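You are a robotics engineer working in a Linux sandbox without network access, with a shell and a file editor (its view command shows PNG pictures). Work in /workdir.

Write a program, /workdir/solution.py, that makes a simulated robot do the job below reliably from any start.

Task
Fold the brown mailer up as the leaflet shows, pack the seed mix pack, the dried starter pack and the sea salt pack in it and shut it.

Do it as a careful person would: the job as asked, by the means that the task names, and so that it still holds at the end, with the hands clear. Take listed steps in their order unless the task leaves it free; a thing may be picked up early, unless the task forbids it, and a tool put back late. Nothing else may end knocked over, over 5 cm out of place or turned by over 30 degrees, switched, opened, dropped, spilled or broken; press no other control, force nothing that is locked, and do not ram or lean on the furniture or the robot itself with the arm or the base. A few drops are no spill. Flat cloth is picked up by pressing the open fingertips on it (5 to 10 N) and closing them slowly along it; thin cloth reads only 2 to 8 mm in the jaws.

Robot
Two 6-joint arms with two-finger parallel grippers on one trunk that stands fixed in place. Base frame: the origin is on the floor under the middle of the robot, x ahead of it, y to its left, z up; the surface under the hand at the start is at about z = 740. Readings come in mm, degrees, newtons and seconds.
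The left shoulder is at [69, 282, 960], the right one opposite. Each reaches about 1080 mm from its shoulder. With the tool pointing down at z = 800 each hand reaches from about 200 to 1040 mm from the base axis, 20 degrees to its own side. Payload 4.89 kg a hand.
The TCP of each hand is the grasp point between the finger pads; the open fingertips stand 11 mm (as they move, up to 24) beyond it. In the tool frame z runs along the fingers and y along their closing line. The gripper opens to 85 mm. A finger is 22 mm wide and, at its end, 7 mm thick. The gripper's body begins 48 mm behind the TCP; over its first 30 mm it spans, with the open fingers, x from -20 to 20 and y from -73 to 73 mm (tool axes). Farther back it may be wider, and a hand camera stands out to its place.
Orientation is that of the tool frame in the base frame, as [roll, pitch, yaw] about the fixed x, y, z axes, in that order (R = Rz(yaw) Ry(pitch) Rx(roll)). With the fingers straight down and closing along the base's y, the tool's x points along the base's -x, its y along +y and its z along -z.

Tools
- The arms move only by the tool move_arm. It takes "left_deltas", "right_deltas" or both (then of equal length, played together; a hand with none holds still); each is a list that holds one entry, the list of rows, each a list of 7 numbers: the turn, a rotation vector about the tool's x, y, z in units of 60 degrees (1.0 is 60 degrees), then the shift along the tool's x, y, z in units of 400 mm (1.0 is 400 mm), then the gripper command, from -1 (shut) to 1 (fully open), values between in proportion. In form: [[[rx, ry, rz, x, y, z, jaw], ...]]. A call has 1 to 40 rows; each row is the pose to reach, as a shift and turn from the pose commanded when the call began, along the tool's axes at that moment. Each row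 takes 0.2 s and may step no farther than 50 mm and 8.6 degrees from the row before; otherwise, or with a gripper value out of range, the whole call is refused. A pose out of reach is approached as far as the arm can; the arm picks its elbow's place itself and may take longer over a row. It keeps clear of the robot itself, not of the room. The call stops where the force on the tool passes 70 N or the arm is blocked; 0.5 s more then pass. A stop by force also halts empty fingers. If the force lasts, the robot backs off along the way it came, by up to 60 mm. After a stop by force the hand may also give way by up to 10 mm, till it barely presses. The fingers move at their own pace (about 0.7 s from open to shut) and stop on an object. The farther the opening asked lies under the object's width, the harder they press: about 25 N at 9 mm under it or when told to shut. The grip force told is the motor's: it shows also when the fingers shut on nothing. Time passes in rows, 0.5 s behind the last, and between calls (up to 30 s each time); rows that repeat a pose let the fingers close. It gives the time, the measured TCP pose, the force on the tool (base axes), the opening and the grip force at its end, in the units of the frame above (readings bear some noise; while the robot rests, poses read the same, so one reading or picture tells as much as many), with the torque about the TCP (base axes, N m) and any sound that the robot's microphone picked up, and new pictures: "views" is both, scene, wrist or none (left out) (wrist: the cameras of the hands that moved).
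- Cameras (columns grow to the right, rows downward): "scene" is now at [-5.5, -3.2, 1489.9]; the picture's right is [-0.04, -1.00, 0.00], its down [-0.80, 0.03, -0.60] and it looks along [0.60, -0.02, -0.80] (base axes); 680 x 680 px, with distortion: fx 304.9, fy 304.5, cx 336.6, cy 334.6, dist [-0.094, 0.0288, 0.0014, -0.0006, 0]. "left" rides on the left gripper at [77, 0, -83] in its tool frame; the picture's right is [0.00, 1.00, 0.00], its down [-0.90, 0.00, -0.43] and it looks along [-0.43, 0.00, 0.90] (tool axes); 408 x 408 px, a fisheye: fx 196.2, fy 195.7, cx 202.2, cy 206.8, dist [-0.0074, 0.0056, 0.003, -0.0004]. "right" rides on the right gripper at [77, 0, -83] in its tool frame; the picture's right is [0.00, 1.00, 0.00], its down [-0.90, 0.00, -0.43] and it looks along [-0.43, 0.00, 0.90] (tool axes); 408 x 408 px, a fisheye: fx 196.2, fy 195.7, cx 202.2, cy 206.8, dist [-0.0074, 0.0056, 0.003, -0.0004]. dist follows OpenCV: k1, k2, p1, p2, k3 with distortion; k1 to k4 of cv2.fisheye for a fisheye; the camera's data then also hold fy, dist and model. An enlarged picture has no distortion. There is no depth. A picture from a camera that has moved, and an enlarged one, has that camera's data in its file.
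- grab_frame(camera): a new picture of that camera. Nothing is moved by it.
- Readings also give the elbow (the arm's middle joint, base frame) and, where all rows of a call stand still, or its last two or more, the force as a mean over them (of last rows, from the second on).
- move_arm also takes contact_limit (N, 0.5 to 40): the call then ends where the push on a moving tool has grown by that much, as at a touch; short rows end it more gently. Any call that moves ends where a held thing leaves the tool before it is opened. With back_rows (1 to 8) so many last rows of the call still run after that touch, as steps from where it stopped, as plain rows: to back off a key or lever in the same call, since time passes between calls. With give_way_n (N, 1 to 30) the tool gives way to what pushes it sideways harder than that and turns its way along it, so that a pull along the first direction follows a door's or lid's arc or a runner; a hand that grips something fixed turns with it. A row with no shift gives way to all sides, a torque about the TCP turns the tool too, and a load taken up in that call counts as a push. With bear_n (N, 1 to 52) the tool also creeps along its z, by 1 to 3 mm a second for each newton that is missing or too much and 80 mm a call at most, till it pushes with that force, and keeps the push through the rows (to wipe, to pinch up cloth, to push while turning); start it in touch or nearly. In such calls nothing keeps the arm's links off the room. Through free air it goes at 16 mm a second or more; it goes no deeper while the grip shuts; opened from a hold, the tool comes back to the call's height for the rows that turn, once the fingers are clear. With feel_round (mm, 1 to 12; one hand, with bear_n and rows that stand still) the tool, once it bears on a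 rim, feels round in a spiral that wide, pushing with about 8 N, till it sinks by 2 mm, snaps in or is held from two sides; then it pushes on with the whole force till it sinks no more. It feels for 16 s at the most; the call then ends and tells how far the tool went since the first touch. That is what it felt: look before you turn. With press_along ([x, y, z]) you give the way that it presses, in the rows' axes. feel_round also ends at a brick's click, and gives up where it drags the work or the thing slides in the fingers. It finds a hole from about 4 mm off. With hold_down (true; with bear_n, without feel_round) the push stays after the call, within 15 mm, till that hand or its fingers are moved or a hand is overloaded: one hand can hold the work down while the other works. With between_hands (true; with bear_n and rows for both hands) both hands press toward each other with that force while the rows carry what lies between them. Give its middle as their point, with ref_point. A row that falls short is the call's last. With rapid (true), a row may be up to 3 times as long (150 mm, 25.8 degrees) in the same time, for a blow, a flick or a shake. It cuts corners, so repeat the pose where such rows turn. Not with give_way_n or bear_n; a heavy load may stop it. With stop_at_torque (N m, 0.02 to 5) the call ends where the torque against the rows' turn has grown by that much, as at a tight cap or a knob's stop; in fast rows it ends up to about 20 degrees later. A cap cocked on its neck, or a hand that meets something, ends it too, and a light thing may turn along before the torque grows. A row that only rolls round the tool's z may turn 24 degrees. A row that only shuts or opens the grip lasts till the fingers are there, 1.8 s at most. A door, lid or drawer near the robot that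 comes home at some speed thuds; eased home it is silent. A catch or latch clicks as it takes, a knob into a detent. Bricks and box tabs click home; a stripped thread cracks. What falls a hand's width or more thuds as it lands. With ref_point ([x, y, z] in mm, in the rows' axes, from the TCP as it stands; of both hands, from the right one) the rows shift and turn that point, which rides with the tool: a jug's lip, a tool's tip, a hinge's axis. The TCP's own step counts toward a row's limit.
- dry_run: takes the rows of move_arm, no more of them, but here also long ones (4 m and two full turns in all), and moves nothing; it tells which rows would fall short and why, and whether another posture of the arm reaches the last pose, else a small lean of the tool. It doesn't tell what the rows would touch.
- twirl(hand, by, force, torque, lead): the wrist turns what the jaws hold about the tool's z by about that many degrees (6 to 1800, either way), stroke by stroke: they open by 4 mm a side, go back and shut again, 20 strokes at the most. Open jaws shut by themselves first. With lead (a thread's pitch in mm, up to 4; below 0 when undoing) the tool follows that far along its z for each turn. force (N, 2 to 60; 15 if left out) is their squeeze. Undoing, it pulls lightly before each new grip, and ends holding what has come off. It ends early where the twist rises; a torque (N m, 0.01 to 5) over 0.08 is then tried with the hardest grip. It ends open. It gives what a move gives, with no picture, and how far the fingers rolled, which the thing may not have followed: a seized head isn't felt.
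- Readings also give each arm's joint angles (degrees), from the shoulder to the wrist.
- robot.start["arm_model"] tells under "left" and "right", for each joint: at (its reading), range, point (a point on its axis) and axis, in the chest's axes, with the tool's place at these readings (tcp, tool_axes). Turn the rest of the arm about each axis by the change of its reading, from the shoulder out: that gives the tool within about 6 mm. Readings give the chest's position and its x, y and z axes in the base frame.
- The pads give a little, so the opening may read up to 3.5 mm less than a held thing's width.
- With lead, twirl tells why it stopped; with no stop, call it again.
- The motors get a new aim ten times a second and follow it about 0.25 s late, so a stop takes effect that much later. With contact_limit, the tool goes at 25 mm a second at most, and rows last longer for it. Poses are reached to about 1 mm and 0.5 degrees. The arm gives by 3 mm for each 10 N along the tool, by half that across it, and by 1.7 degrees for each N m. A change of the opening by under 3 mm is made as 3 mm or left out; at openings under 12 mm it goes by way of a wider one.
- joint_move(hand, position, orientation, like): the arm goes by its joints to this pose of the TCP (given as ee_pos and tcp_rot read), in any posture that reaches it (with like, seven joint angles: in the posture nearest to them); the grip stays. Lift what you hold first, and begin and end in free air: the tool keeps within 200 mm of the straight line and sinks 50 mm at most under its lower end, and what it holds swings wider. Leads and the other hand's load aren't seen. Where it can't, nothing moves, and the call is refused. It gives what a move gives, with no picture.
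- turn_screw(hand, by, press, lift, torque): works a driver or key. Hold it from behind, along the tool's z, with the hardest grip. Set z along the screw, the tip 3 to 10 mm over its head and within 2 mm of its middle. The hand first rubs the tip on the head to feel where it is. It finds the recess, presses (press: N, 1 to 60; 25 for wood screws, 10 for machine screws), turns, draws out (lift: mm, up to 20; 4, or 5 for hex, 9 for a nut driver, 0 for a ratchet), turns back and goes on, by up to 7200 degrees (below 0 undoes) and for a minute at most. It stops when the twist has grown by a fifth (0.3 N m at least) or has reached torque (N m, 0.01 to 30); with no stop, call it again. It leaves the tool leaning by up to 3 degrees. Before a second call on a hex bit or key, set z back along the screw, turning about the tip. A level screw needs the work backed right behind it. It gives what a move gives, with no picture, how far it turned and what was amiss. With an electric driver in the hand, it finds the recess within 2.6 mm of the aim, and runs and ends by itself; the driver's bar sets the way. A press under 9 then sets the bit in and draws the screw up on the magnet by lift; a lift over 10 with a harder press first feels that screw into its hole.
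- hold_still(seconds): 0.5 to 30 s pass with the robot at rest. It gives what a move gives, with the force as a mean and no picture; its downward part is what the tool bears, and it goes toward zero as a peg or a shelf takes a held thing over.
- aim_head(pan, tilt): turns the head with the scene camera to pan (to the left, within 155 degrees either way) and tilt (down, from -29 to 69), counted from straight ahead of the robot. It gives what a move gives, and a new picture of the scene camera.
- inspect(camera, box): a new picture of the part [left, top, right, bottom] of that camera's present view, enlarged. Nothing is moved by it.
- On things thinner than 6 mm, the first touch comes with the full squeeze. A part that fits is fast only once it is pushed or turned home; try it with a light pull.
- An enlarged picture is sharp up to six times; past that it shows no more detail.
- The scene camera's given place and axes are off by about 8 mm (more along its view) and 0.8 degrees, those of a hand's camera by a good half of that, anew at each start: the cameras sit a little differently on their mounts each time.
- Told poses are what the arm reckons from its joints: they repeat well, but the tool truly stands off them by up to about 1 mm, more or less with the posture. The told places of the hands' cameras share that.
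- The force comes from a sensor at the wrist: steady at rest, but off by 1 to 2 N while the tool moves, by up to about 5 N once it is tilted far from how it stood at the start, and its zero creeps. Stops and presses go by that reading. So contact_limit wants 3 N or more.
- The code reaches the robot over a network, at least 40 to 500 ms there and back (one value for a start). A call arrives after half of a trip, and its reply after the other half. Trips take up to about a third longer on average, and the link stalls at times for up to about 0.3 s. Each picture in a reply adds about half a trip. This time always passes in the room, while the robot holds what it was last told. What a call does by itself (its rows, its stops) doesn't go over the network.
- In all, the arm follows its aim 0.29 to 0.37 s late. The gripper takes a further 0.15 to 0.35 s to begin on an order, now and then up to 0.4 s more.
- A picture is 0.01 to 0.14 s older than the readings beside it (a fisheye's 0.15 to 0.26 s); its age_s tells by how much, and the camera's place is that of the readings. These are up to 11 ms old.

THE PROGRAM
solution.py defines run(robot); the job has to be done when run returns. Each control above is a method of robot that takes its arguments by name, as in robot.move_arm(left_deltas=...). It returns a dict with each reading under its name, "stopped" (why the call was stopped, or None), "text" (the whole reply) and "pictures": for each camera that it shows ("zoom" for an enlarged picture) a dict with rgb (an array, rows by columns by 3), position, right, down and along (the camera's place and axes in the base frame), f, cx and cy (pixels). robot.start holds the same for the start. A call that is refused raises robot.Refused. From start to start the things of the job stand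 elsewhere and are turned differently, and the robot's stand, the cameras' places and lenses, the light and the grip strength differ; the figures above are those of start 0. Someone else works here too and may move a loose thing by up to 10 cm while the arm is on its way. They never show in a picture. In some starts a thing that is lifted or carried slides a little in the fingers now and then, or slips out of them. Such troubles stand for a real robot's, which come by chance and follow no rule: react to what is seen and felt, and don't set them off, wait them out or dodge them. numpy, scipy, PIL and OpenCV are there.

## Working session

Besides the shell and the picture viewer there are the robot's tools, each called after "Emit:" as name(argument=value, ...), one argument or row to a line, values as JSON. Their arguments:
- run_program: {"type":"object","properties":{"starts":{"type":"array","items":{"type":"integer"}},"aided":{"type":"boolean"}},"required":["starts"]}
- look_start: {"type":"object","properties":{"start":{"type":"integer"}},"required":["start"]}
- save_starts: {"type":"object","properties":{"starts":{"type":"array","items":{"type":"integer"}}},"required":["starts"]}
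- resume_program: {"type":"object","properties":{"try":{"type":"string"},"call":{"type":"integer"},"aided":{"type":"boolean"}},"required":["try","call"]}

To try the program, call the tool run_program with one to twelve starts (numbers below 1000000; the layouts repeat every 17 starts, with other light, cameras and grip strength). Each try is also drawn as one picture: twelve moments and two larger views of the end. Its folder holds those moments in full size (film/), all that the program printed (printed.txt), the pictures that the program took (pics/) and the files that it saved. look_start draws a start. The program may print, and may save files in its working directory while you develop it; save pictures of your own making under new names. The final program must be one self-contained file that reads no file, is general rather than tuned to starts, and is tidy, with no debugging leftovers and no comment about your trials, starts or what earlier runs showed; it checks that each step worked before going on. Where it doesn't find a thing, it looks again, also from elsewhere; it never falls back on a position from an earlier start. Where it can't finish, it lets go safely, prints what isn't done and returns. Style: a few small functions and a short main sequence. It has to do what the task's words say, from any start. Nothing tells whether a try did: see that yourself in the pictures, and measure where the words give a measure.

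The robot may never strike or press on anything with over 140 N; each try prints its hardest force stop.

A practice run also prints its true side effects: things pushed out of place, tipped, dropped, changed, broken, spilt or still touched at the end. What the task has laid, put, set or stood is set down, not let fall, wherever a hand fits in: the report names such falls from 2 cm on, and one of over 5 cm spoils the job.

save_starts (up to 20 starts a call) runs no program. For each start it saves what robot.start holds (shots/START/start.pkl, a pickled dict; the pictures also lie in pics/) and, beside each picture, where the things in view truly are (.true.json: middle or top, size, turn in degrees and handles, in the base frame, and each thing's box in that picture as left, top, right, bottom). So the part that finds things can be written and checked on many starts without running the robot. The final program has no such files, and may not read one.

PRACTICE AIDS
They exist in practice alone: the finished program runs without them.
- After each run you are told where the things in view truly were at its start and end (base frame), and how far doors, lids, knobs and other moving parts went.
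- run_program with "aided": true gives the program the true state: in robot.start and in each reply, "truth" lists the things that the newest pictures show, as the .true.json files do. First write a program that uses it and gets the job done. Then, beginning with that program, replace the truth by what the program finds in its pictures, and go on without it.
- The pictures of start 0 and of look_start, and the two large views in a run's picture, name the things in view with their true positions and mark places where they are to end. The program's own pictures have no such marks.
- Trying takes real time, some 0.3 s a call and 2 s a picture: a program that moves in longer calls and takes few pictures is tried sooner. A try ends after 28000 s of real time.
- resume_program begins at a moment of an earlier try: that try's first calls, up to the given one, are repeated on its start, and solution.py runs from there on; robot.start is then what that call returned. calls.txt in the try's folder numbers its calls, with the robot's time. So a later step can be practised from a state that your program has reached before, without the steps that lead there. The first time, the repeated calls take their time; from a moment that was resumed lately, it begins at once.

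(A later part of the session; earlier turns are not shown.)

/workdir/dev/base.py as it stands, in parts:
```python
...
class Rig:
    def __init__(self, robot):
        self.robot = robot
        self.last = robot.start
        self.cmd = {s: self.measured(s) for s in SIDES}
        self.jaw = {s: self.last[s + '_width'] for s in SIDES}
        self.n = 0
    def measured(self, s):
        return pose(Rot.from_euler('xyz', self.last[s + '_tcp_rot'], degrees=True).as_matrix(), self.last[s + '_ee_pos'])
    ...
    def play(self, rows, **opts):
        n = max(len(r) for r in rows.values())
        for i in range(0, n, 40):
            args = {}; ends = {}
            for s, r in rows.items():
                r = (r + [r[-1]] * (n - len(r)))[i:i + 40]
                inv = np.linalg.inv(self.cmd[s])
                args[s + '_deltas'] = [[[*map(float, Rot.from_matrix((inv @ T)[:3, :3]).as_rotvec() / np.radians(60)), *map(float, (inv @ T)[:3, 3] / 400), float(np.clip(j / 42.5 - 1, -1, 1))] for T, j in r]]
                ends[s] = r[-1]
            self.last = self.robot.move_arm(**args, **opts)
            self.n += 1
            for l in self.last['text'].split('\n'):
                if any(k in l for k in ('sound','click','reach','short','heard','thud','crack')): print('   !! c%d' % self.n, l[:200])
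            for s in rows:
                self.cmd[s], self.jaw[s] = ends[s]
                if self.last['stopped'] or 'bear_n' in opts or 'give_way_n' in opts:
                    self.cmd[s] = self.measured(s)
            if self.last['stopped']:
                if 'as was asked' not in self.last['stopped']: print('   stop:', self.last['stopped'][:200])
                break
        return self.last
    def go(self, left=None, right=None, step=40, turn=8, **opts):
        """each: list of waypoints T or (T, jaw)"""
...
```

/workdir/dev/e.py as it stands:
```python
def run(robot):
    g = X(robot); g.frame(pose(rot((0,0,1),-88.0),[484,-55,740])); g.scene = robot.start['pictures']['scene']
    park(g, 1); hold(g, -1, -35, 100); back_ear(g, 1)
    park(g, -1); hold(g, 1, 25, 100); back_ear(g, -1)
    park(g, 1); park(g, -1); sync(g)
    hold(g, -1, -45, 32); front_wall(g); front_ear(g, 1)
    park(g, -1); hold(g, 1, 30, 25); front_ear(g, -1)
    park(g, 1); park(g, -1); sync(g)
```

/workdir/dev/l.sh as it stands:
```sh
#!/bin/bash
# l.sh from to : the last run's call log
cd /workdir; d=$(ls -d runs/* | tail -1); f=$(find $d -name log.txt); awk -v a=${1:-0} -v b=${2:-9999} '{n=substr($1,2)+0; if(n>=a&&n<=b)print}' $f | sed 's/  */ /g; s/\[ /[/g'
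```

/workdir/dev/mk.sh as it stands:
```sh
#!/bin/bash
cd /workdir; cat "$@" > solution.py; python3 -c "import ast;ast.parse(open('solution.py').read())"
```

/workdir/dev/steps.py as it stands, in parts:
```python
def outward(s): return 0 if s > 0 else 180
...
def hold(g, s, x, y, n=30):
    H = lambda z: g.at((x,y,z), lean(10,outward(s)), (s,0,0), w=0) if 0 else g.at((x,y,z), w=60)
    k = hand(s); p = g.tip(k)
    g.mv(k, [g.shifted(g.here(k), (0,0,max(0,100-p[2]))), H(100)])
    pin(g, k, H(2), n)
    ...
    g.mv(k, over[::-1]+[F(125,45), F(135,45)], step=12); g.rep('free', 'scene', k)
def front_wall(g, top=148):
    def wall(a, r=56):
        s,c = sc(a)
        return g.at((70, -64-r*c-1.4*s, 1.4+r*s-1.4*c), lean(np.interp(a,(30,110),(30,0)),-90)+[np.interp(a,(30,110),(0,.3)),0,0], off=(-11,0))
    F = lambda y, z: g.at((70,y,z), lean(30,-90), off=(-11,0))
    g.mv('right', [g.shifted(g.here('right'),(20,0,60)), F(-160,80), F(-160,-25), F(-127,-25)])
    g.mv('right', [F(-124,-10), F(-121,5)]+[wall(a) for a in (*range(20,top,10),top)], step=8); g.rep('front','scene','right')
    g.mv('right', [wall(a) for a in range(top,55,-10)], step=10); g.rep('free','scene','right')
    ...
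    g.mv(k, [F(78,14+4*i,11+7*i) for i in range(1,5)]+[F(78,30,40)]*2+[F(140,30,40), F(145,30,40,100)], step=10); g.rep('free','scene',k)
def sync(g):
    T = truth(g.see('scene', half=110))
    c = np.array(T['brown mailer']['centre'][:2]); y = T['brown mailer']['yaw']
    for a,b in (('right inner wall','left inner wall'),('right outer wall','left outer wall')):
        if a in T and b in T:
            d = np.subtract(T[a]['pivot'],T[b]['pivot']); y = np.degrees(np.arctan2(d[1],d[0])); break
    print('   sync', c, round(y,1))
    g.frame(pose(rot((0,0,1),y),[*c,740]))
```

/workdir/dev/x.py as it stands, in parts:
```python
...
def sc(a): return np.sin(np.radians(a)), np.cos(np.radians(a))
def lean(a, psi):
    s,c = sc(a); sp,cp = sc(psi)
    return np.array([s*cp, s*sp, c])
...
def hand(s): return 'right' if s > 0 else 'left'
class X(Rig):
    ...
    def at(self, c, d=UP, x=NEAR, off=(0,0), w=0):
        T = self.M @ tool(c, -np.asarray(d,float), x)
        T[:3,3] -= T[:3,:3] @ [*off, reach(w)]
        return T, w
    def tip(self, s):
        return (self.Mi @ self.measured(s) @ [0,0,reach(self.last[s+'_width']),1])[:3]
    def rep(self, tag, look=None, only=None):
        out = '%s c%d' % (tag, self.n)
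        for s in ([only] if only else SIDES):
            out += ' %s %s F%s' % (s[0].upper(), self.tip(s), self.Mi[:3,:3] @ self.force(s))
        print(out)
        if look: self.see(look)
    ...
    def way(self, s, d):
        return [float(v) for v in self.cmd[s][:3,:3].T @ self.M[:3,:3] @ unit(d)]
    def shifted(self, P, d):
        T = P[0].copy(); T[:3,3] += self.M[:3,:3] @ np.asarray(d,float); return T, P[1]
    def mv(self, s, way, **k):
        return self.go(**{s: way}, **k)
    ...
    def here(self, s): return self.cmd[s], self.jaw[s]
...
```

View /workdir/runs/018_start12/film.png

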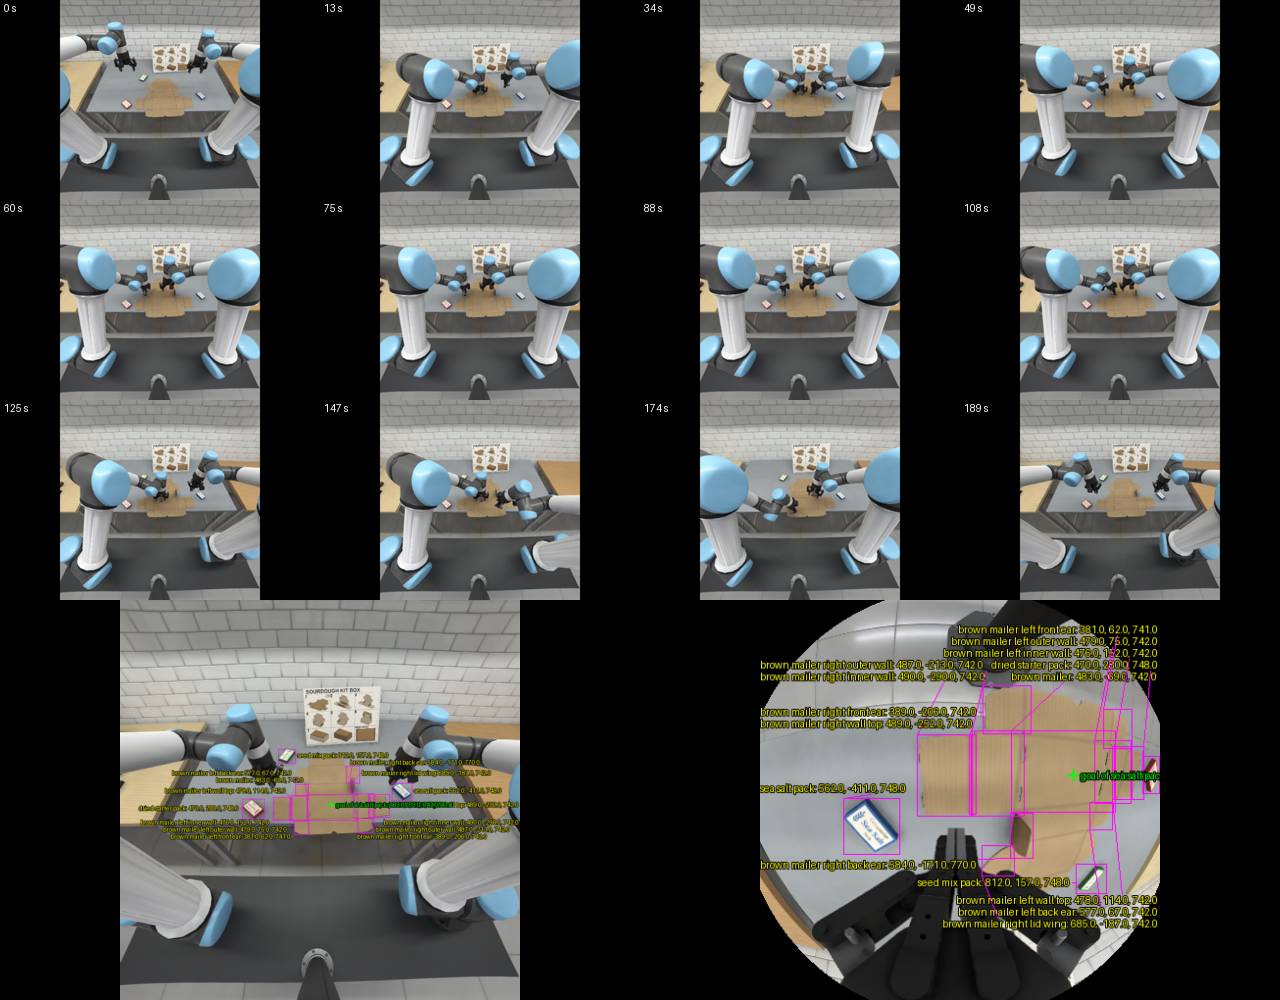

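```bash
cd /workdir; python3 - <<'EOF'
s=open('dev/base.py').read()
s=s.replace("""            if self.last['stopped']:
                if 'as was asked'""","""            if 'held thing left' in (self.last['stopped'] or '') and not self.carrying:
                k = i + int(self.last['stopped'].split('row ')[1].split()[0]) - 1
                return self.go(**{s: r[min(k, len(r) - 1):] for s, r in rows.items()}, **opts)
            if 'out of reach' in self.last['text']: raise SystemExit('reach')
            if self.last['stopped']:
                if 'as was asked'""").replace("        self.n = 0\n","        self.n = 0; self.carrying = False\n")
open('dev/base.py','w').write(s)
s=open('dev/steps.py').read()
i=s.index('def front_wall'); j=s.index('def sync')
s=s[:i]+'''def front_wall(g, top=146):
    def wall(a, r=56):
        s,c = sc(a)
        return g.at((75, -64-r*c-1.4*s, 1.4+r*s-1.4*c), lean(np.interp(a,(60,110),(0,18)),0), off=(-11,0))
    F = lambda y, z: g.at((75,y,z), off=(-11,0))
    g.mv('right', [g.shifted(g.here('right'),(20,0,60)), F(-150,80), F(-145,-14)])
    g.mv('right', F(-128,-14), contact_limit=4, step=2); g.rep('touch', None, 'right')
    d = g.tip('right')[1]+11+135
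    g.mv('right', [F(-64+d-71*sc(a)[1], 71*sc(a)[0]-14) for a in (0,0,0,1,2,4,7,10,15,20,25,30)], step=3, bear_n=5, press_along=g.way('right',(0,1,0))); g.rep('30',None,'right')
    g.mv('right', [F(-65-71*sc(a)[1], min(56,71*sc(a)[0]-14)) for a in range(40,91,10)]+[wall(a) for a in (*range(100,top,10),top)], step=8); g.rep('front','scene','right')
    g.mv('right', [wall(a) for a in range(top,89,-10)]+[F(-100,50)], step=10); g.rep('free','scene','right')
def front_ear(g, s):
    k = hand(s)
    F = lambda x, pad, w, z=42: g.at((s*x, -64+pad-w/2, z), lean(18,outward(s)), (s,0,0), w=w)
    g.mv(k, [g.shifted(g.here(k),(0,0,max(0,100-g.tip(k)[2]))), F(150,-55,0,100), F(150,-55,0)])
    g.mv(k, [F(150,-20,0), F(152,3,0), F(141,20,0)]+[F(141,20,50)]*4+[F(80,20,50)], step=10); g.rep('in','scene',k)
    g.mv(k, [F(80,20-2*i,50-8*i+(i==5)) for i in range(1,6)]+[F(80,10,11)]*4); g.rep('squeeze','scene',k)
    g.mv(k, [F(80,10+2*i,10+8*i) for i in range(1,6)]+[F(80,20,50)]*3+[F(140,20,50), F(145,20,50,100)], step=10); g.rep('free','scene',k)
'''+s[j:]
s=s.replace("lambda z: g.at((x,y,z), lean(10,outward(s)), (s,0,0), w=0) if 0 else g.at","lambda z: g.at")
open('dev/steps.py','w').write(s)
EOF
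dev/mk.sh dev/base.py dev/x.py dev/steps.py dev/e.py
```

```text
(no output)
```

Emit:
run_program(
  starts=[12],
  aided=true,
)

```text
start 12: the program ran to its end; ended at 164 s after 75 calls; force stops 0; side effects: none; picture: runs/019_start12/film.png
truly, at the start (base frame, mm): brown mailer middle [484.0, -55.0, 741.0], turned -88.0 degrees; seed mix pack middle [812.0, 157.0, 748.0], turned 155.0 degrees; brown mailer inside top [488.0, -55.0, 743.0], turned -88.0 degrees; dried starter pack middle [470.0, 280.0, 748.0], turned 48.0 degrees; sea salt pack middle [562.0, -411.0, 748.0], turned 30.0 degrees; brown mailer right back ear middle [587.0, -186.0, 741.0], turned to 0.0 degrees (shut 90.0, open 0.0); brown mailer right inner wall middle [492.0, -276.0, 741.0], turned to 0.0 degrees (shut 90.0, open 0.0); brown mailer right wall top middle [490.0, -238.0, 741.0], turned to 0.0 degrees (shut 90.0, open 0.0); brown mailer right lid wing middle [686.0, -172.0, 741.0], turned to 0.0 degrees (shut 90.0, open 0.0); brown mailer right outer wall middle [489.0, -199.0, 741.0], turned to 0.0 degrees (shut 90.0, open 0.0); brown mailer left inner wall middle [477.0, 166.0, 741.0], turned to 0.0 degrees (shut 90.0, open 0.0); brown mailer left back ear middle [578.0, 82.0, 741.0], turned to 0.0 degrees (shut 90.0, open 0.0); brown mailer left wall top middle [479.0, 128.0, 741.0], turned to 0.0 degrees (shut 90.0, open 0.0); brown mailer left outer wall middle [480.0, 89.0, 741.0], turned to 0.0 degrees (shut 90.0, open 0.0); brown mailer left lid wing middle [678.0, 75.0, 741.0], turned to 0.0 degrees (shut 90.0, open 0.0); brown mailer right front ear middle [391.0, -192.0, 741.0], turned to 0.0 degrees (shut 90.0, open 0.0)
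truly, at the end (base frame, mm): brown mailer middle [488.0, -57.0, 742.0], turned -87.0 degrees; seed mix pack middle [812.0, 157.0, 748.0], turned 155.0 degrees; brown mailer inside top [492.0, -56.0, 743.0], turned -87.0 degrees; dried starter pack middle [470.0, 280.0, 748.0], turned 48.0 degrees; sea salt pack middle [562.0, -411.0, 748.0], turned 30.0 degrees; brown mailer right inner wall middle [500.0, -277.0, 742.0], turned to -0.0 degrees (shut 90.0, open 0.0); brown mailer left inner wall middle [476.0, 164.0, 742.0], turned to 0.0 degrees (shut 90.0, open 0.0); brown mailer right wall top middle [498.0, -239.0, 742.0], turned to -0.0 degrees (shut 90.0, open 0.0); brown mailer left wall top middle [478.0, 126.0, 742.0], turned to -0.0 degrees (shut 90.0, open 0.0); brown mailer right outer wall middle [496.0, -200.0, 742.0], turned to 0.0 degrees (shut 90.0, open 0.0); brown mailer left outer wall middle [481.0, 87.0, 742.0], turned to 0.0 degrees (shut 90.0, open 0.0); brown mailer left back ear middle [581.0, 53.0, 770.0], turned to 91.1 degrees (shut 90.0, open 0.0); brown mailer right front ear middle [398.0, -195.0, 742.0], turned to 0.0 degrees (shut 90.0, open 0.0); brown mailer right back ear middle [592.0, -156.0, 770.0], turned to 89.9 degrees (shut 90.0, open 0.0); brown mailer left front ear middle [383.0, 72.0, 742.0], turned to 0.0 degrees (shut 90.0, open 0.0); brown mailer left lid wing middle [679.0, 78.0, 742.0], turned to 0.1 degrees (shut 90.0, open 0.0)
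truly, parts that move: brown mailer right back ear turns from 90 (shut) to 0 (open) degrees: 0 at the start, 0 to 172 on the way, 89.9 at the end; brown mailer right inner wall turns from 90 (shut) to 0 (open) degrees: 0 at the start, 0 to 0 on the way, -0 at the end; brown mailer right wall top turns from 90 (shut) to 0 (open) degrees: 0 at the start, 0 to 0 on the way, -0 at the end; brown mailer right lid wing turns from 90 (shut) to 0 (open) degrees: 0 at the start, 0 to 0.1 on the way, 0.1 at the end; brown mailer right outer wall turns from 90 (shut) to 0 (open) degrees: 0 at the start, 0 to 0 on the way, 0 at the end; brown mailer left inner wall turns from 90 (shut) to 0 (open) degrees: 0 at the start, 0 to 0 on the way, 0 at the end; brown mailer left back ear turns from 90 (shut) to 0 (open) degrees: 0 at the start, 0 to 172 on the way, 91.1 at the end; brown mailer left wall top turns from 90 (shut) to 0 (open) degrees: 0 at the start, 0 to 0 on the way, -0 at the end
   edge -0.6 3.3 [ 0.9 -0.1  0.9]
   pry 5.1 [ 0.9 -0.1 -0.4]
back ear c14 R [72.1 95.6 10.5] F[2.  0.4 2.9]
     box [485.0, -55.0, 742.0] -88.0 0 | BW=-0 LBE=0 LLW=0 LOW=0 LWT=-0 L=0 RBE=172 RIW=-0 RLW=0 ROW=0 RWT=-0
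free c16 R [145.2  95.3  45.4] F[0.4 0.1 0.6]
     box [485.0, -55.0, 742.0] -88.0 0 | BW=-0 LBE=0 LLW=0 LOW=0 LWT=-0 L=0 RBE=90 RIW=-0 RLW=0 ROW=0 RWT=-0
   edge 0.8 6.7 [-0.6 -0.   1. ]
   pry 5.0 [-0.7  0.1 -0.5]
back ear c33 L [-71.2  96.3  10.5] F[-0.9  0.2  3.7]
     box [485.0, -55.0, 742.0] -88.0 0 | BW=-0 LBE=172 LIW=-0 LLW=0 LOW=0 LWT=-0 L=0 RBE=90 RLW=0 ROW=0 RWT=-0
free c35 L [-145.    97.    44.6] F[1.3 0.7 0.1]
     box [485.0, -55.0, 742.0] -88.0 0 | BW=-0 LBE=91 LIW=-0 LLW=0 LOW=0 LWT=-0 L=0 RBE=90 RLW=0 ROW=0 RWT=-0
     box [485.0, -55.0, 742.0] -88.0 0 | LBE=91 LFE=-0 LIW=-0 LLW=0 LOW=0 LWT=-0 RBE=90 RFE=-0 RIW=-0 ROW=0 RWT=-0
   sync [485. -55.] -88.3
touch c46 R [  74.2 -144.9  -14.2] F[-0.3  0.1  0.4]
30 c47 R [  75.2 -132.9   21.1] F[ 0.1 -0.3  0.2]
front c48 R [ 74.6 -29.3  33.7] F[-0.3  0.4  0. ]
     box [489.0, -56.0, 741.0] -87.0 0 | BW=0 FW=-0 LBE=91 LFE=0 LOW=0 LWT=-0 RBE=90 RFE=0 RIW=0 ROW=0 RWT=0
free c50 R [  75.4 -110.6   50.4] F[0.  0.2 0.2]
     box [489.0, -56.0, 741.0] -87.0 0 | BW=0 FW=-0 LBE=91 LFE=0 LOW=0 LWT=-0 L=0 RBE=90 RFE=0 ROW=0 RWT=0
in c53 R [ 79.6 -68.7  42.5] F[0.4 0.6 0. ]
     box [489.0, -56.0, 741.0] -87.0 0 | BW=0 FW=-0 LBE=91 LFE=0 LOW=0 LWT=-0 RBE=90 RFE=0 RIW=-0 ROW=0 RWT=-0
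squeeze c55 R [ 80.  -59.5  42. ] F[ 0.2 -0.  -0.1]
     box [489.0, -56.0, 741.0] -87.0 0 | BW=0 FW=-0 LBE=91 LFE=0 LOW=0 LWT=-0 RBE=90 RFE=0 RIW=-0 ROW=0 RWT=-0
free c57 R [145.2 -68.7  99.8] F[-0.1  0.1  0.1]
     box [489.0, -56.0, 741.0] -87.0 0 | BW=0 FW=-0 LBE=91 LFE=0 LOW=0 LWT=-0 RBE=90 RFE=0 RIW=-0 ROW=0 RWT=-0
in c66 L [-80.  -69.8  42.7] F[ 0.3  0.3 -0.7]
     box [488.0, -57.0, 741.0] -87.0 0 | BW=0 FW=0 LBE=91 LFE=0 LIW=0 LOW=0 LWT=-0 RBE=90 RFE=0 ROW=0 RWT=-0
squeeze c68 L [-79.3 -59.7  42.4] F[ 0.2  0.4 -0.4]
     box [488.0, -56.0, 741.0] -87.0 0 | BW=0 FW=0 LBE=91 LFE=0 LIW=0 LOW=0 LWT=-0 RBE=90 RFE=0 ROW=0 RWT=-0
free c70 L [-144.8  -69.7  100.7] F[ 0.4  0.7 -0.2]
     box [488.0, -56.0, 741.0] -87.0 0 | BW=0 FW=0 LBE=91 LFE=0 LIW=0 LOW=0 LWT=-0 RBE=90 RFE=0 ROW=0 RWT=-0
     box [488.0, -57.0, 742.0] -87.0 0 | LBE=91 LFE=0 LIW=0 LLW=0 LOW=0 LWT=-0 RBE=90 RFE=0 RIW=-0 ROW=0 RWT=-0
   sync [488. -57.] -86.9
```

```bash
cd /workdir; dev/l.sh 40 48 | cut -c1-220
```

```text
c41 t88.6 l n7 goal [-45. 32. 100.] at [-44.2 32.3 100.3] w60 F[-0.3 -0.5 0.1] Q[0.06, -0.04, 0.0] rot0.4 
c42 t89.9 l n3 goal [-45. 32. 11.] at [-44.1 31.9 11. ] w60 F[0.3 0.5 0.7] Q[-0.08, 0.05, 0.02] rot0.4 
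c43 t91.4 l n4 cont=3 goal [-45. 32. -1.] at [-44.2 31.8 4.4] w60 F[0.4 -0.4 0.9] Q[0.09, 0.07, 0.0] rot0.3 stopped in row 4 (left hand): the force 
c44 t93.5 l n4 bear=30,hold=True goal [-44.2 31.8 4.4] at [-43.8 31.7 3.6] w64 F[-2.3 -6.5 29. ] Q[-0.13, 0.22, 0.03] rot0.6 
c45 t96.8 r n13 goal [75. -156. -14.] at [74.4 -156.2 -14.4] w0 F[0.1 0.3 0.5] Q[-0.05, 0.03, -0.01] rot0.2 
c46 t99.2 r n9 cont=4 goal [75. -139. -14.] at [74.2 -144.9 -14.2] w0 F[-0.3 0.1 0.4] Q[-0.01, -0.04, 0.0] rot0.3 stopped in row 9 (right hand): the force
c47 t104.3 r n22 bear=5 goal [75. -135.4 21.5] at [75.2 -132.9 21.1] w0 F[0.1 -0.3 0.2] Q[0.03, -0.0, -0.02] rot0.5 
c48 t109.6 r n23 goal [75. -29.4 33.9] at [74.6 -29.3 33.7] w0 F[-0.3 0.4 0. ] Q[-0.01, -0.03, 0.0] rot0.3 
```

```bash
cd /workdir && cat dev/base.py && cat dev/x.py
```

```text
import numpy as np, cv2
from scipy.spatial.transform import Rotation as Rot, Slerp
np.set_printoptions(precision=1, suppress=True, linewidth=200)
SIDES = ('left', 'right')

def unit(v):
    v = np.asarray(v, float)
    return v / np.linalg.norm(v)

def pose(R, p):
    T = np.eye(4); T[:3, :3] = R; T[:3, 3] = p
    return T

def rot(axis, deg):
    return Rot.from_rotvec(unit(axis) * np.radians(deg)).as_matrix()

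def tool(p, z=(0, 0, -1), x=(-1, 0, 0)):
    z = unit(z); x = unit(np.asarray(x, float) - z * np.dot(x, z))
    return pose(np.column_stack([x, np.cross(z, x), z]), p)

def blend(A, B, s):
    w = Rot.from_matrix(A[:3, :3].T @ B[:3, :3]).as_rotvec()
    return pose(A[:3, :3] @ Rot.from_rotvec(w * s).as_matrix(), A[:3, 3] + s * (B[:3, 3] - A[:3, 3]))

def gap(A, B):
    return np.linalg.norm(A[:3, 3] - B[:3, 3]), np.degrees(Rot.from_matrix(A[:3, :3].T @ B[:3, :3]).magnitude())

class Rig:
    def __init__(self, robot):
        self.robot = robot
        self.last = robot.start
        self.cmd = {s: self.measured(s) for s in SIDES}
        self.jaw = {s: self.last[s + '_width'] for s in SIDES}
        self.n = 0; self.carrying = False
    def measured(self, s):
        return pose(Rot.from_euler('xyz', self.last[s + '_tcp_rot'], degrees=True).as_matrix(), self.last[s + '_ee_pos'])
    def force(self, s):
        return np.array(self.last[s + '_force'])
    def play(self, rows, **opts):
        n = max(len(r) for r in rows.values())
        for i in range(0, n, 40):
            args = {}; ends = {}
            for s, r in rows.items():
                r = (r + [r[-1]] * (n - len(r)))[i:i + 40]
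                inv = np.linalg.inv(self.cmd[s])
                args[s + '_deltas'] = [[[*map(float, Rot.from_matrix((inv @ T)[:3, :3]).as_rotvec() / np.radians(60)), *map(float, (inv @ T)[:3, 3] / 400), float(np.clip(j / 42.5 - 1, -1, 1))] for T, j in r]]
                ends[s] = r[-1]
            self.last = self.robot.move_arm(**args, **opts)
            self.n += 1
            for l in self.last['text'].split('\n'):
                if any(k in l for k in ('sound','click','reach','short','heard','thud','crack')): print('   !! c%d' % self.n, l[:200])
            for s in rows:
                self.cmd[s], self.jaw[s] = ends[s]
                if self.last['stopped'] or 'bear_n' in opts or 'give_way_n' in opts:
                    self.cmd[s] = self.measured(s)
            if 'held thing left' in (self.last['stopped'] or '') and not self.carrying:
                k = i + int(self.last['stopped'].split('row ')[1].split()[0]) - 1
                return self.go(**{s: r[min(k, len(r) - 1):] for s, r in rows.items()}, **opts)
            if 'out of reach' in self.last['text']: raise SystemExit('reach')
            if self.last['stopped']:
                if 'as was asked' not in self.last['stopped']: print('   stop:', self.last['stopped'][:200])
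                break
        return self.last
    def go(self, left=None, right=None, step=40, turn=8, **opts):
        """each: list of waypoints T or (T, jaw)"""
        ways = {s: w if isinstance(w, list) else [w] for s, w in zip(SIDES, (left, right)) if w is not None}
        m = max(len(w) for w in ways.values())
        rows = {s: [] for s in ways}
        at = {s: (self.cmd[s], self.jaw[s]) for s in ways}
        for k in range(m):
            to = {}
            for s, w in ways.items():
                g = w[min(k, len(w) - 1)]
                to[s] = g if isinstance(g, tuple) else (g, at[s][1])
            n = 1
            for s in ways:
                d, a = gap(at[s][0], to[s][0])
                n = max(n, int(np.ceil(d / step)), int(np.ceil(a / turn)))
            for s in ways:
                rows[s] += [(blend(at[s][0], to[s][0], (i + 1) / n), to[s][1]) for i in range(n)]
            at = to
        return self.play(rows, **opts)

def truth(r):
    return {t['name'].replace('brown mailer ', ''): t for t in r.get('truth', [])}

def mailer_frame(r):
    t = truth(r)['brown mailer']
    return pose(rot((0, 0, 1), t['yaw']), [*t['centre'][:2], 740.0])

def angles(r):
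    T = truth(r)
    m = T.get('brown mailer', {})
    return 'box %s %s %s | ' % (m.get('centre'), m.get('yaw'), m.get('tilt')) + ' '.join('%s=%.0f' % (''.join(w[0] for w in n.split()).upper(), t['now']) for n, t in sorted(T.items()) if 'now' in t)

def project(cam, P):
    P = np.asarray(P, float)
    Q = (P.reshape(-1, 3) - cam['position']) @ np.array([cam['right'], cam['down'], cam['along']]).T
    fy = cam.get('fy', cam['f'])
    x, y = Q[:, 0] / Q[:, 2], Q[:, 1] / Q[:, 2]
    d = cam.get('dist')
    if cam.get('model') == 'fisheye':
        r = np.hypot(Q[:, 0], Q[:, 1]) + 1e-9
        th = np.arctan2(r, Q[:, 2])
        k = th * (1 + d[0] * th**2 + d[1] * th**4 + d[2] * th**6 + d[3] * th**8) / r
        x, y = Q[:, 0] * k, Q[:, 1] * k
    elif d is not None:
        r2 = x * x + y * y
        k = 1 + d[0] * r2 + d[1] * r2**2 + d[4] * r2**3
        x, y = x * k + 2 * d[2] * x * y + d[3] * (r2 + 2 * x * x), y * k + d[2] * (r2 + 2 * y * y) + 2 * d[3] * x * y
    return np.stack([cam['f'] * x + cam['cx'], fy * y + cam['cy']], -1).reshape(*P.shape[:-1], 2)

def zoom_at(robot, camera, cam, P, half):
    u, v = project(cam, P)
    n = cam['rgb'].shape[0]
    u = np.clip(u, half, n - half); v = np.clip(v, half, n - half)
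    return robot.inspect(camera=camera, box=[int(u - half), int(v - half), int(u + half), int(v + half)])
UP = np.array([0., 0., 1.]); NEAR = (0, -1, 0)
def sc(a): return np.sin(np.radians(a)), np.cos(np.radians(a))
def lean(a, psi):
    s,c = sc(a); sp,cp = sc(psi)
    return np.array([s*cp, s*sp, c])
def reach(w): return np.sqrt(57.15**2 - (w/2-5.3)**2) - 33.2
def hand(s): return 'right' if s > 0 else 'left'
class X(Rig):
    def frame(self, M):
        self.M = M; self.Mi = np.linalg.inv(M)
    def at(self, c, d=UP, x=NEAR, off=(0,0), w=0):
        T = self.M @ tool(c, -np.asarray(d,float), x)
        T[:3,3] -= T[:3,:3] @ [*off, reach(w)]
        return T, w
    def tip(self, s):
        return (self.Mi @ self.measured(s) @ [0,0,reach(self.last[s+'_width']),1])[:3]
    def rep(self, tag, look=None, only=None):
        out = '%s c%d' % (tag, self.n)
        for s in ([only] if only else SIDES):
            out += ' %s %s F%s' % (s[0].upper(), self.tip(s), self.Mi[:3,:3] @ self.force(s))
        print(out)
        if look: self.see(look)
    def see(self, cam='scene', p=(0,20,60), half=75):
        self.n += 1
        if cam == 'scene':
            r = zoom_at(self.robot, 'scene', self.scene, (self.M @ [*p,1])[:3], half)
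        else:
            r = self.robot.grab_frame(camera=cam)
        print('    ', angles(r))
        return r
    def still(self, t=0.5):
        self.last = self.robot.hold_still(seconds=t); self.n += 1
    def way(self, s, d):
        return [float(v) for v in self.cmd[s][:3,:3].T @ self.M[:3,:3] @ unit(d)]
    def shifted(self, P, d):
        T = P[0].copy(); T[:3,3] += self.M[:3,:3] @ np.asarray(d,float); return T, P[1]
    def mv(self, s, way, **k):
        return self.go(**{s: way}, **k)
    def play(self, rows, **o):
        r = Rig.play(self, rows, **o)
        with open('log.txt','a') as f:
            for s in rows:
                T = rows[s][-1][0]; goal = (self.Mi @ T @ [0,0,reach(rows[s][-1][1]),1])[:3]
                f.write('c%d t%.1f %s n%d %s goal %s at %s w%.0f F%s Q%s rot%.1f %s\n' % (self.n, r['clock'], s[0], len(rows[s]), ','.join('%s=%s' % (k[:4], v) for k,v in o.items() if k!='press_along'), goal, self.tip(s), r[s+'_width'], self.Mi[:3,:3] @ self.force(s), np.round(self.Mi[:3,:3] @ r[s+'_ft_torque'],2).tolist(), gap(T, self.measured(s))[1], (r['stopped'] or '')[:40]))
        return r
    def here(self, s): return self.cmd[s], self.jaw[s]
def pin(g, s, P, n=25):
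    """P: pose with the tips at the table"""
    g.mv(s, g.shifted(P, (0,0,9)))
    g.mv(s, g.shifted(P, (0,0,-3)), contact_limit=3, step=3)
    g.mv(s, [g.here(s)]*4, bear_n=n, hold_down=True, press_along=g.way(s,(0,0,-1)))
def find_edge(g, s, P, inward):
    """P: pose with the finger's face at the nominal edge, tip on the table"""
    inward = unit(inward)
    g.mv(s, g.shifted(P,-7*inward+[0,0,6]))
    g.mv(s, g.shifted(P,-7*inward+[0,0,-4]), contact_limit=3, step=2)
    f0 = g.force(s)
    for k in np.arange(-2, 8, 1.4):
        g.mv(s, [g.shifted(P,k*inward+[0,0,g.cmd[s][2,3]-P[0][2,3]])]*3, step=2, bear_n=1.5)
        f = -(g.force(s)-f0) @ g.M[:3,:3] @ inward
        if f > 3: break
    d = g.Mi[:3,:3] @ (g.measured(s)[:3,3]-P[0][:3,3])
    print('   edge', round(k,1), round(f,1), d)
    return d
def pry(g, s, P, inward, length, top):
    inward = unit(inward)
    for attempt in range(3):
        d = find_edge(g, s, P, inward)
        arc = lambda e: g.shifted(P, d + length*(1-sc(e)[1])*inward + length*sc(e)[0]*UP)
        push = dict(step=3, bear_n=6, press_along=g.way(s,inward+[0,0,-0.2]))
        g.mv(s, [arc(0)]*3+[arc(e) for e in (1,2,4,7,10,15,20,25)], hold_down=True, **push)
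        f = -g.force(s) @ g.M[:3,:3] @ inward
        e = g.Mi[:3,:3] @ (g.measured(s)[:3,3]-arc(25)[0][:3,3])
        print('   pry', round(f,1), e)
        ok = f > 3 and e @ inward < 6
        if ok:
            d = d + e
            g.mv(s, [arc(e) for e in range(30,top+1,5)], **push)
        g.mv(s, g.shifted(g.here(s), -(length*(1-sc(top)[1])+12)*inward))
        if ok: return True
```

```bash
cd /workdir && cat dev/steps.py && cat dev/steps_old1.py && cat dev/e.py && cat dev/*.sh && ls runs
```

```text
def outward(s): return 0 if s > 0 else 180
def park(g, s):
    k = hand(s); p = g.tip(k)
    g.mv(k, [g.shifted(g.here(k), (0,0,max(0,110-p[2]))), g.at((s*230,0,170), lean(10,outward(s)))])
def hold(g, s, x, y, n=30):
    H = lambda z: g.at((x,y,z), w=60)
    k = hand(s); p = g.tip(k)
    g.mv(k, [g.shifted(g.here(k), (0,0,max(0,100-p[2]))), H(100)])
    pin(g, k, H(2), n)
def back_ear(g, s):
    k = hand(s)
    F = lambda x, z, L=0: g.at((s*x,96,z), lean(L,outward(s)), (s,0,0), (-11,0))
    g.mv(k, F(175,100))
    pry(g, k, F(164,0), (-s,0,0), 59, 45)
    way = [F(172,12), F(170,3)]
    way += [F(106.4+59*sc(a)[1], max(3,59*sc(a)[0]-16)) for a in range(20,91,10)]
    over = [F(105+45*sc(a)[1]+1.4*sc(a)[0], 1.4+45*sc(a)[0]-1.4*sc(a)[1], (a-90)/4) for a in (*range(100,161,10),168)]
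    g.mv(k, way+over, step=10); g.rep('back ear', 'scene', k)
    g.mv(k, over[::-1]+[F(125,45), F(135,45)], step=12); g.rep('free', 'scene', k)
def front_wall(g, top=146):
    def wall(a, r=56):
        s,c = sc(a)
        return g.at((75, -64-r*c-1.4*s, 1.4+r*s-1.4*c), lean(np.interp(a,(60,110),(0,18)),0), off=(-11,0))
    F = lambda y, z: g.at((75,y,z), off=(-11,0))
    g.mv('right', [g.shifted(g.here('right'),(20,0,60)), F(-150,80), F(-145,-14)])
    g.mv('right', F(-128,-14), contact_limit=4, step=2); g.rep('touch', None, 'right')
    d = g.tip('right')[1]+11+135
    g.mv('right', [F(-64+d-71*sc(a)[1], 71*sc(a)[0]-14) for a in (0,0,0,1,2,4,7,10,15,20,25,30)], step=3, bear_n=5, press_along=g.way('right',(0,1,0))); g.rep('30',None,'right')
    g.mv('right', [F(-65-71*sc(a)[1], min(56,71*sc(a)[0]-14)) for a in range(40,91,10)]+[wall(a) for a in (*range(100,top,10),top)], step=8); g.rep('front','scene','right')
    g.mv('right', [wall(a) for a in range(top,89,-10)]+[F(-100,50)], step=10); g.rep('free','scene','right')
def front_ear(g, s):
    k = hand(s)
    F = lambda x, pad, w, z=42: g.at((s*x, -64+pad-w/2, z), lean(18,outward(s)), (s,0,0), w=w)
    g.mv(k, [g.shifted(g.here(k),(0,0,max(0,100-g.tip(k)[2]))), F(150,-55,0,100), F(150,-55,0)])
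    g.mv(k, [F(150,-20,0), F(152,3,0), F(141,20,0)]+[F(141,20,50)]*4+[F(80,20,50)], step=10); g.rep('in','scene',k)
    g.mv(k, [F(80,20-2*i,50-8*i+(i==5)) for i in range(1,6)]+[F(80,10,11)]*4); g.rep('squeeze','scene',k)
    g.mv(k, [F(80,10+2*i,10+8*i) for i in range(1,6)]+[F(80,20,50)]*3+[F(140,20,50), F(145,20,50,100)], step=10); g.rep('free','scene',k)
def sync(g):
    T = truth(g.see('scene', half=110))
    c = np.array(T['brown mailer']['centre'][:2]); y = T['brown mailer']['yaw']
    for a,b in (('right inner wall','left inner wall'),('right outer wall','left outer wall')):
        if a in T and b in T:
            d = np.subtract(T[a]['pivot'],T[b]['pivot']); y = np.degrees(np.arctan2(d[1],d[0])); break
    print('   sync', c, round(y,1))
    g.frame(pose(rot((0,0,1),y),[*c,740]))
def back_wall(g):
    at = g.at
    g.go(left=at((-30,205,60)), right=at((175,210,60)))
    pin(g, 'left', at((-30,205,0)), 25)
    pry(g, 'right', at((158,210,0), off=(0,7.25)), (-1,0,0), 61, 45); g.rep('pry','scene')
    H = lambda z: at((30,-38,z), lean(42,-90), off=(11,0), w=85)
    def fork(a, phi, beta, s, w, bend=0, lift=0):
        R = rot((1,0,0), a); Rl = rot((1,0,0), a+bend); Rw = Rl @ rot((0,-1,0), phi)
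        c = np.array([97,64,1.4+lift]) + R @ [0,71,0] + Rw @ [s,72,0]
        sb, cb = sc(beta)
        return at(c, Rw @ [cb,sb,0], Rw @ [sb,-cb,0], w=w)
    g.mv('left', at((-30,205,40)))
    g.go(left=H(50), right=at((175,207,60), lean(55,0), w=24))
    pin(g, 'left', H(0), 30)
    g.mv('right', [at((162,207,25), lean(55,0), w=24), at((132,207,19), lean(55,0), w=24)], step=8); g.rep('in', 'scene')
    g.mv('right', [fork(0,35,0,36,5)]*5); g.rep('fork', 'scene')
    g.mv('right', [fork(10,30,8,36,5), fork(20,25,15,35,5,-3), fork(45,15,25,33,5,-8)], step=12); g.rep('45', 'scene')
    g.mv('right', [fork(60,10,28,32,5,-8), fork(75,5,30,32,5,-8), fork(90,0,30,32,5,-8)], step=12); g.rep('90', 'scene')
    g.mv('right', [fork(a,-5,32,32,5,-8) for a in (100,110,120,130,140)], step=12); g.rep('140', 'scene')
    g.mv('right', [fork(a,-5,32,32,5,-8) for a in (120,100,80)], step=25); g.rep('80', 'scene')
    P = fork(80,-5,32,32,30,-8)
    g.mv('right', [P,P,g.shifted(P,(60,0,30))]); g.rep('free', 'scene')
def front_wall(g):
    at = g.at
    H = lambda z: at((-50,32,z), lean(18,180), off=(0,0))
    def wall(a, r=56):
        s,c = sc(a)
        return at((60, -64-r*c-1.4*s, 1.4+r*s-1.4*c), lean(np.interp(a,(30,110),(30,0)),-90)+[np.interp(a,(30,110),(0,.2)),0,0], off=(-11,0))
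    g.go(left=[g.shifted(g.here('left'),(0,0,30)), H(60)], right=[at((200,-50,120)), at((60,-160,40), lean(30,-90))])
    g.mv('right', [g.shifted(wall(-32),(0,-25,0)), wall(-32)])
    pin(g, 'left', H(2), 20)
    g.mv('right', [wall(a) for a in range(-30,61,10)], step=6); g.rep('60','scene')
    for top in (140,150,160,170):
        g.mv('right', [wall(a) for a in range(70,top+1,10)], step=10); g.rep(str(top),'scene')
        g.mv('right', [wall(a) for a in range(top,59,-10)], step=10); g.rep('free','scene')
def ear_pose(g, s, e, a, phi, r=47, h=20):
    sa, ca = sc(a); sp, cp = sc(phi)
    u = np.array([0,e*ca,sa]); n = np.array([0,-e*sa,ca]); X = np.array([s,0,0])
    t = cp*X + sp*n; m = -sp*X + cp*n
    c = np.array([s*105,e*64,1.4]) + h*u + r*t - (1.4 + 5*abs(m[0]) + 11*abs(m[1]))*m
    return g.at(c, lean(45, 0 if s>0 else 180))
def ear(g, s, e, a, start, tops):
    k = hand(s)
    P = ear_pose(g,s,e,a,start)
    g.mv(k, [g.shifted(g.here(k),(s*30,0,60)), g.shifted(P,(s*60,0,70)), g.shifted(P,(s*40,0,5)), P])
    for top in tops:
        g.mv(k, [ear_pose(g,s,e,a,p) for p in range(start,top+1,10)], step=12); g.rep('ear %d'%top,'scene', k)
        g.mv(k, [ear_pose(g,s,e,a,p) for p in range(top,49,-10)], step=12); g.rep('free','scene', k)
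        start = 60
def sync(g):
    T = truth(g.see('scene', half=110))
    c = np.array(T['brown mailer']['centre'][:2]); y = T['brown mailer']['yaw']
    for a,b in (('right inner wall','left inner wall'),('right outer wall','left outer wall')):
        if a in T and b in T and abs(T[a]['now'])<3 and abs(T[b]['now'])<3:
            d = np.subtract(T[a]['centre'],T[b]['centre']); y = np.degrees(np.arctan2(d[1],d[0])); break
    print('   sync', c, round(y,1))
    g.frame(pose(rot((0,0,1),y),[*c,740]))
def run(robot):
    g = X(robot); g.frame(pose(rot((0,0,1),-88.0),[484,-55,740])); g.scene = robot.start['pictures']['scene']
    park(g, 1); hold(g, -1, -35, 100); back_ear(g, 1)
    park(g, -1); hold(g, 1, 25, 100); back_ear(g, -1)
    park(g, 1); park(g, -1); sync(g)
    hold(g, -1, -45, 32); front_wall(g); front_ear(g, 1)
    park(g, -1); hold(g, 1, 30, 25); front_ear(g, -1)
    park(g, 1); park(g, -1); sync(g)
#!/bin/bash
# l.sh from to : the last run's call log
cd /workdir; d=$(ls -d runs/* | tail -1); f=$(find $d -name log.txt); awk -v a=${1:-0} -v b=${2:-9999} '{n=substr($1,2)+0; if(n>=a&&n<=b)print}' $f | sed 's/  */ /g; s/\[ /[/g'
#!/bin/bash
cd /workdir; cat "$@" > solution.py; python3 -c "import ast;ast.parse(open('solution.py').read())"
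#!/bin/bash
cd /workdir; d=$(ls -d runs/* | tail -1); echo $d; cat $d/printed.txt | cut -c1-330
#!/bin/bash
# v.sh [cols size] : sheet of the last run's own pictures
cd /workdir; d=$(ls -d runs/* | tail -1); python3 dev/sheet.py pics/s.png ${1:-4} ${2:-400} $(ls $d/pics/*.png | grep -v '/000_' | tail -${3:-12})
002_start0
003_start0
004_start0
005_start4
006_start4
007_start4
008_start12
009_start12
010_start12
011_start12
012_start12
013_start12
014_start12
015_start12
016_start12
017_start12
018_start12
019_start12
```

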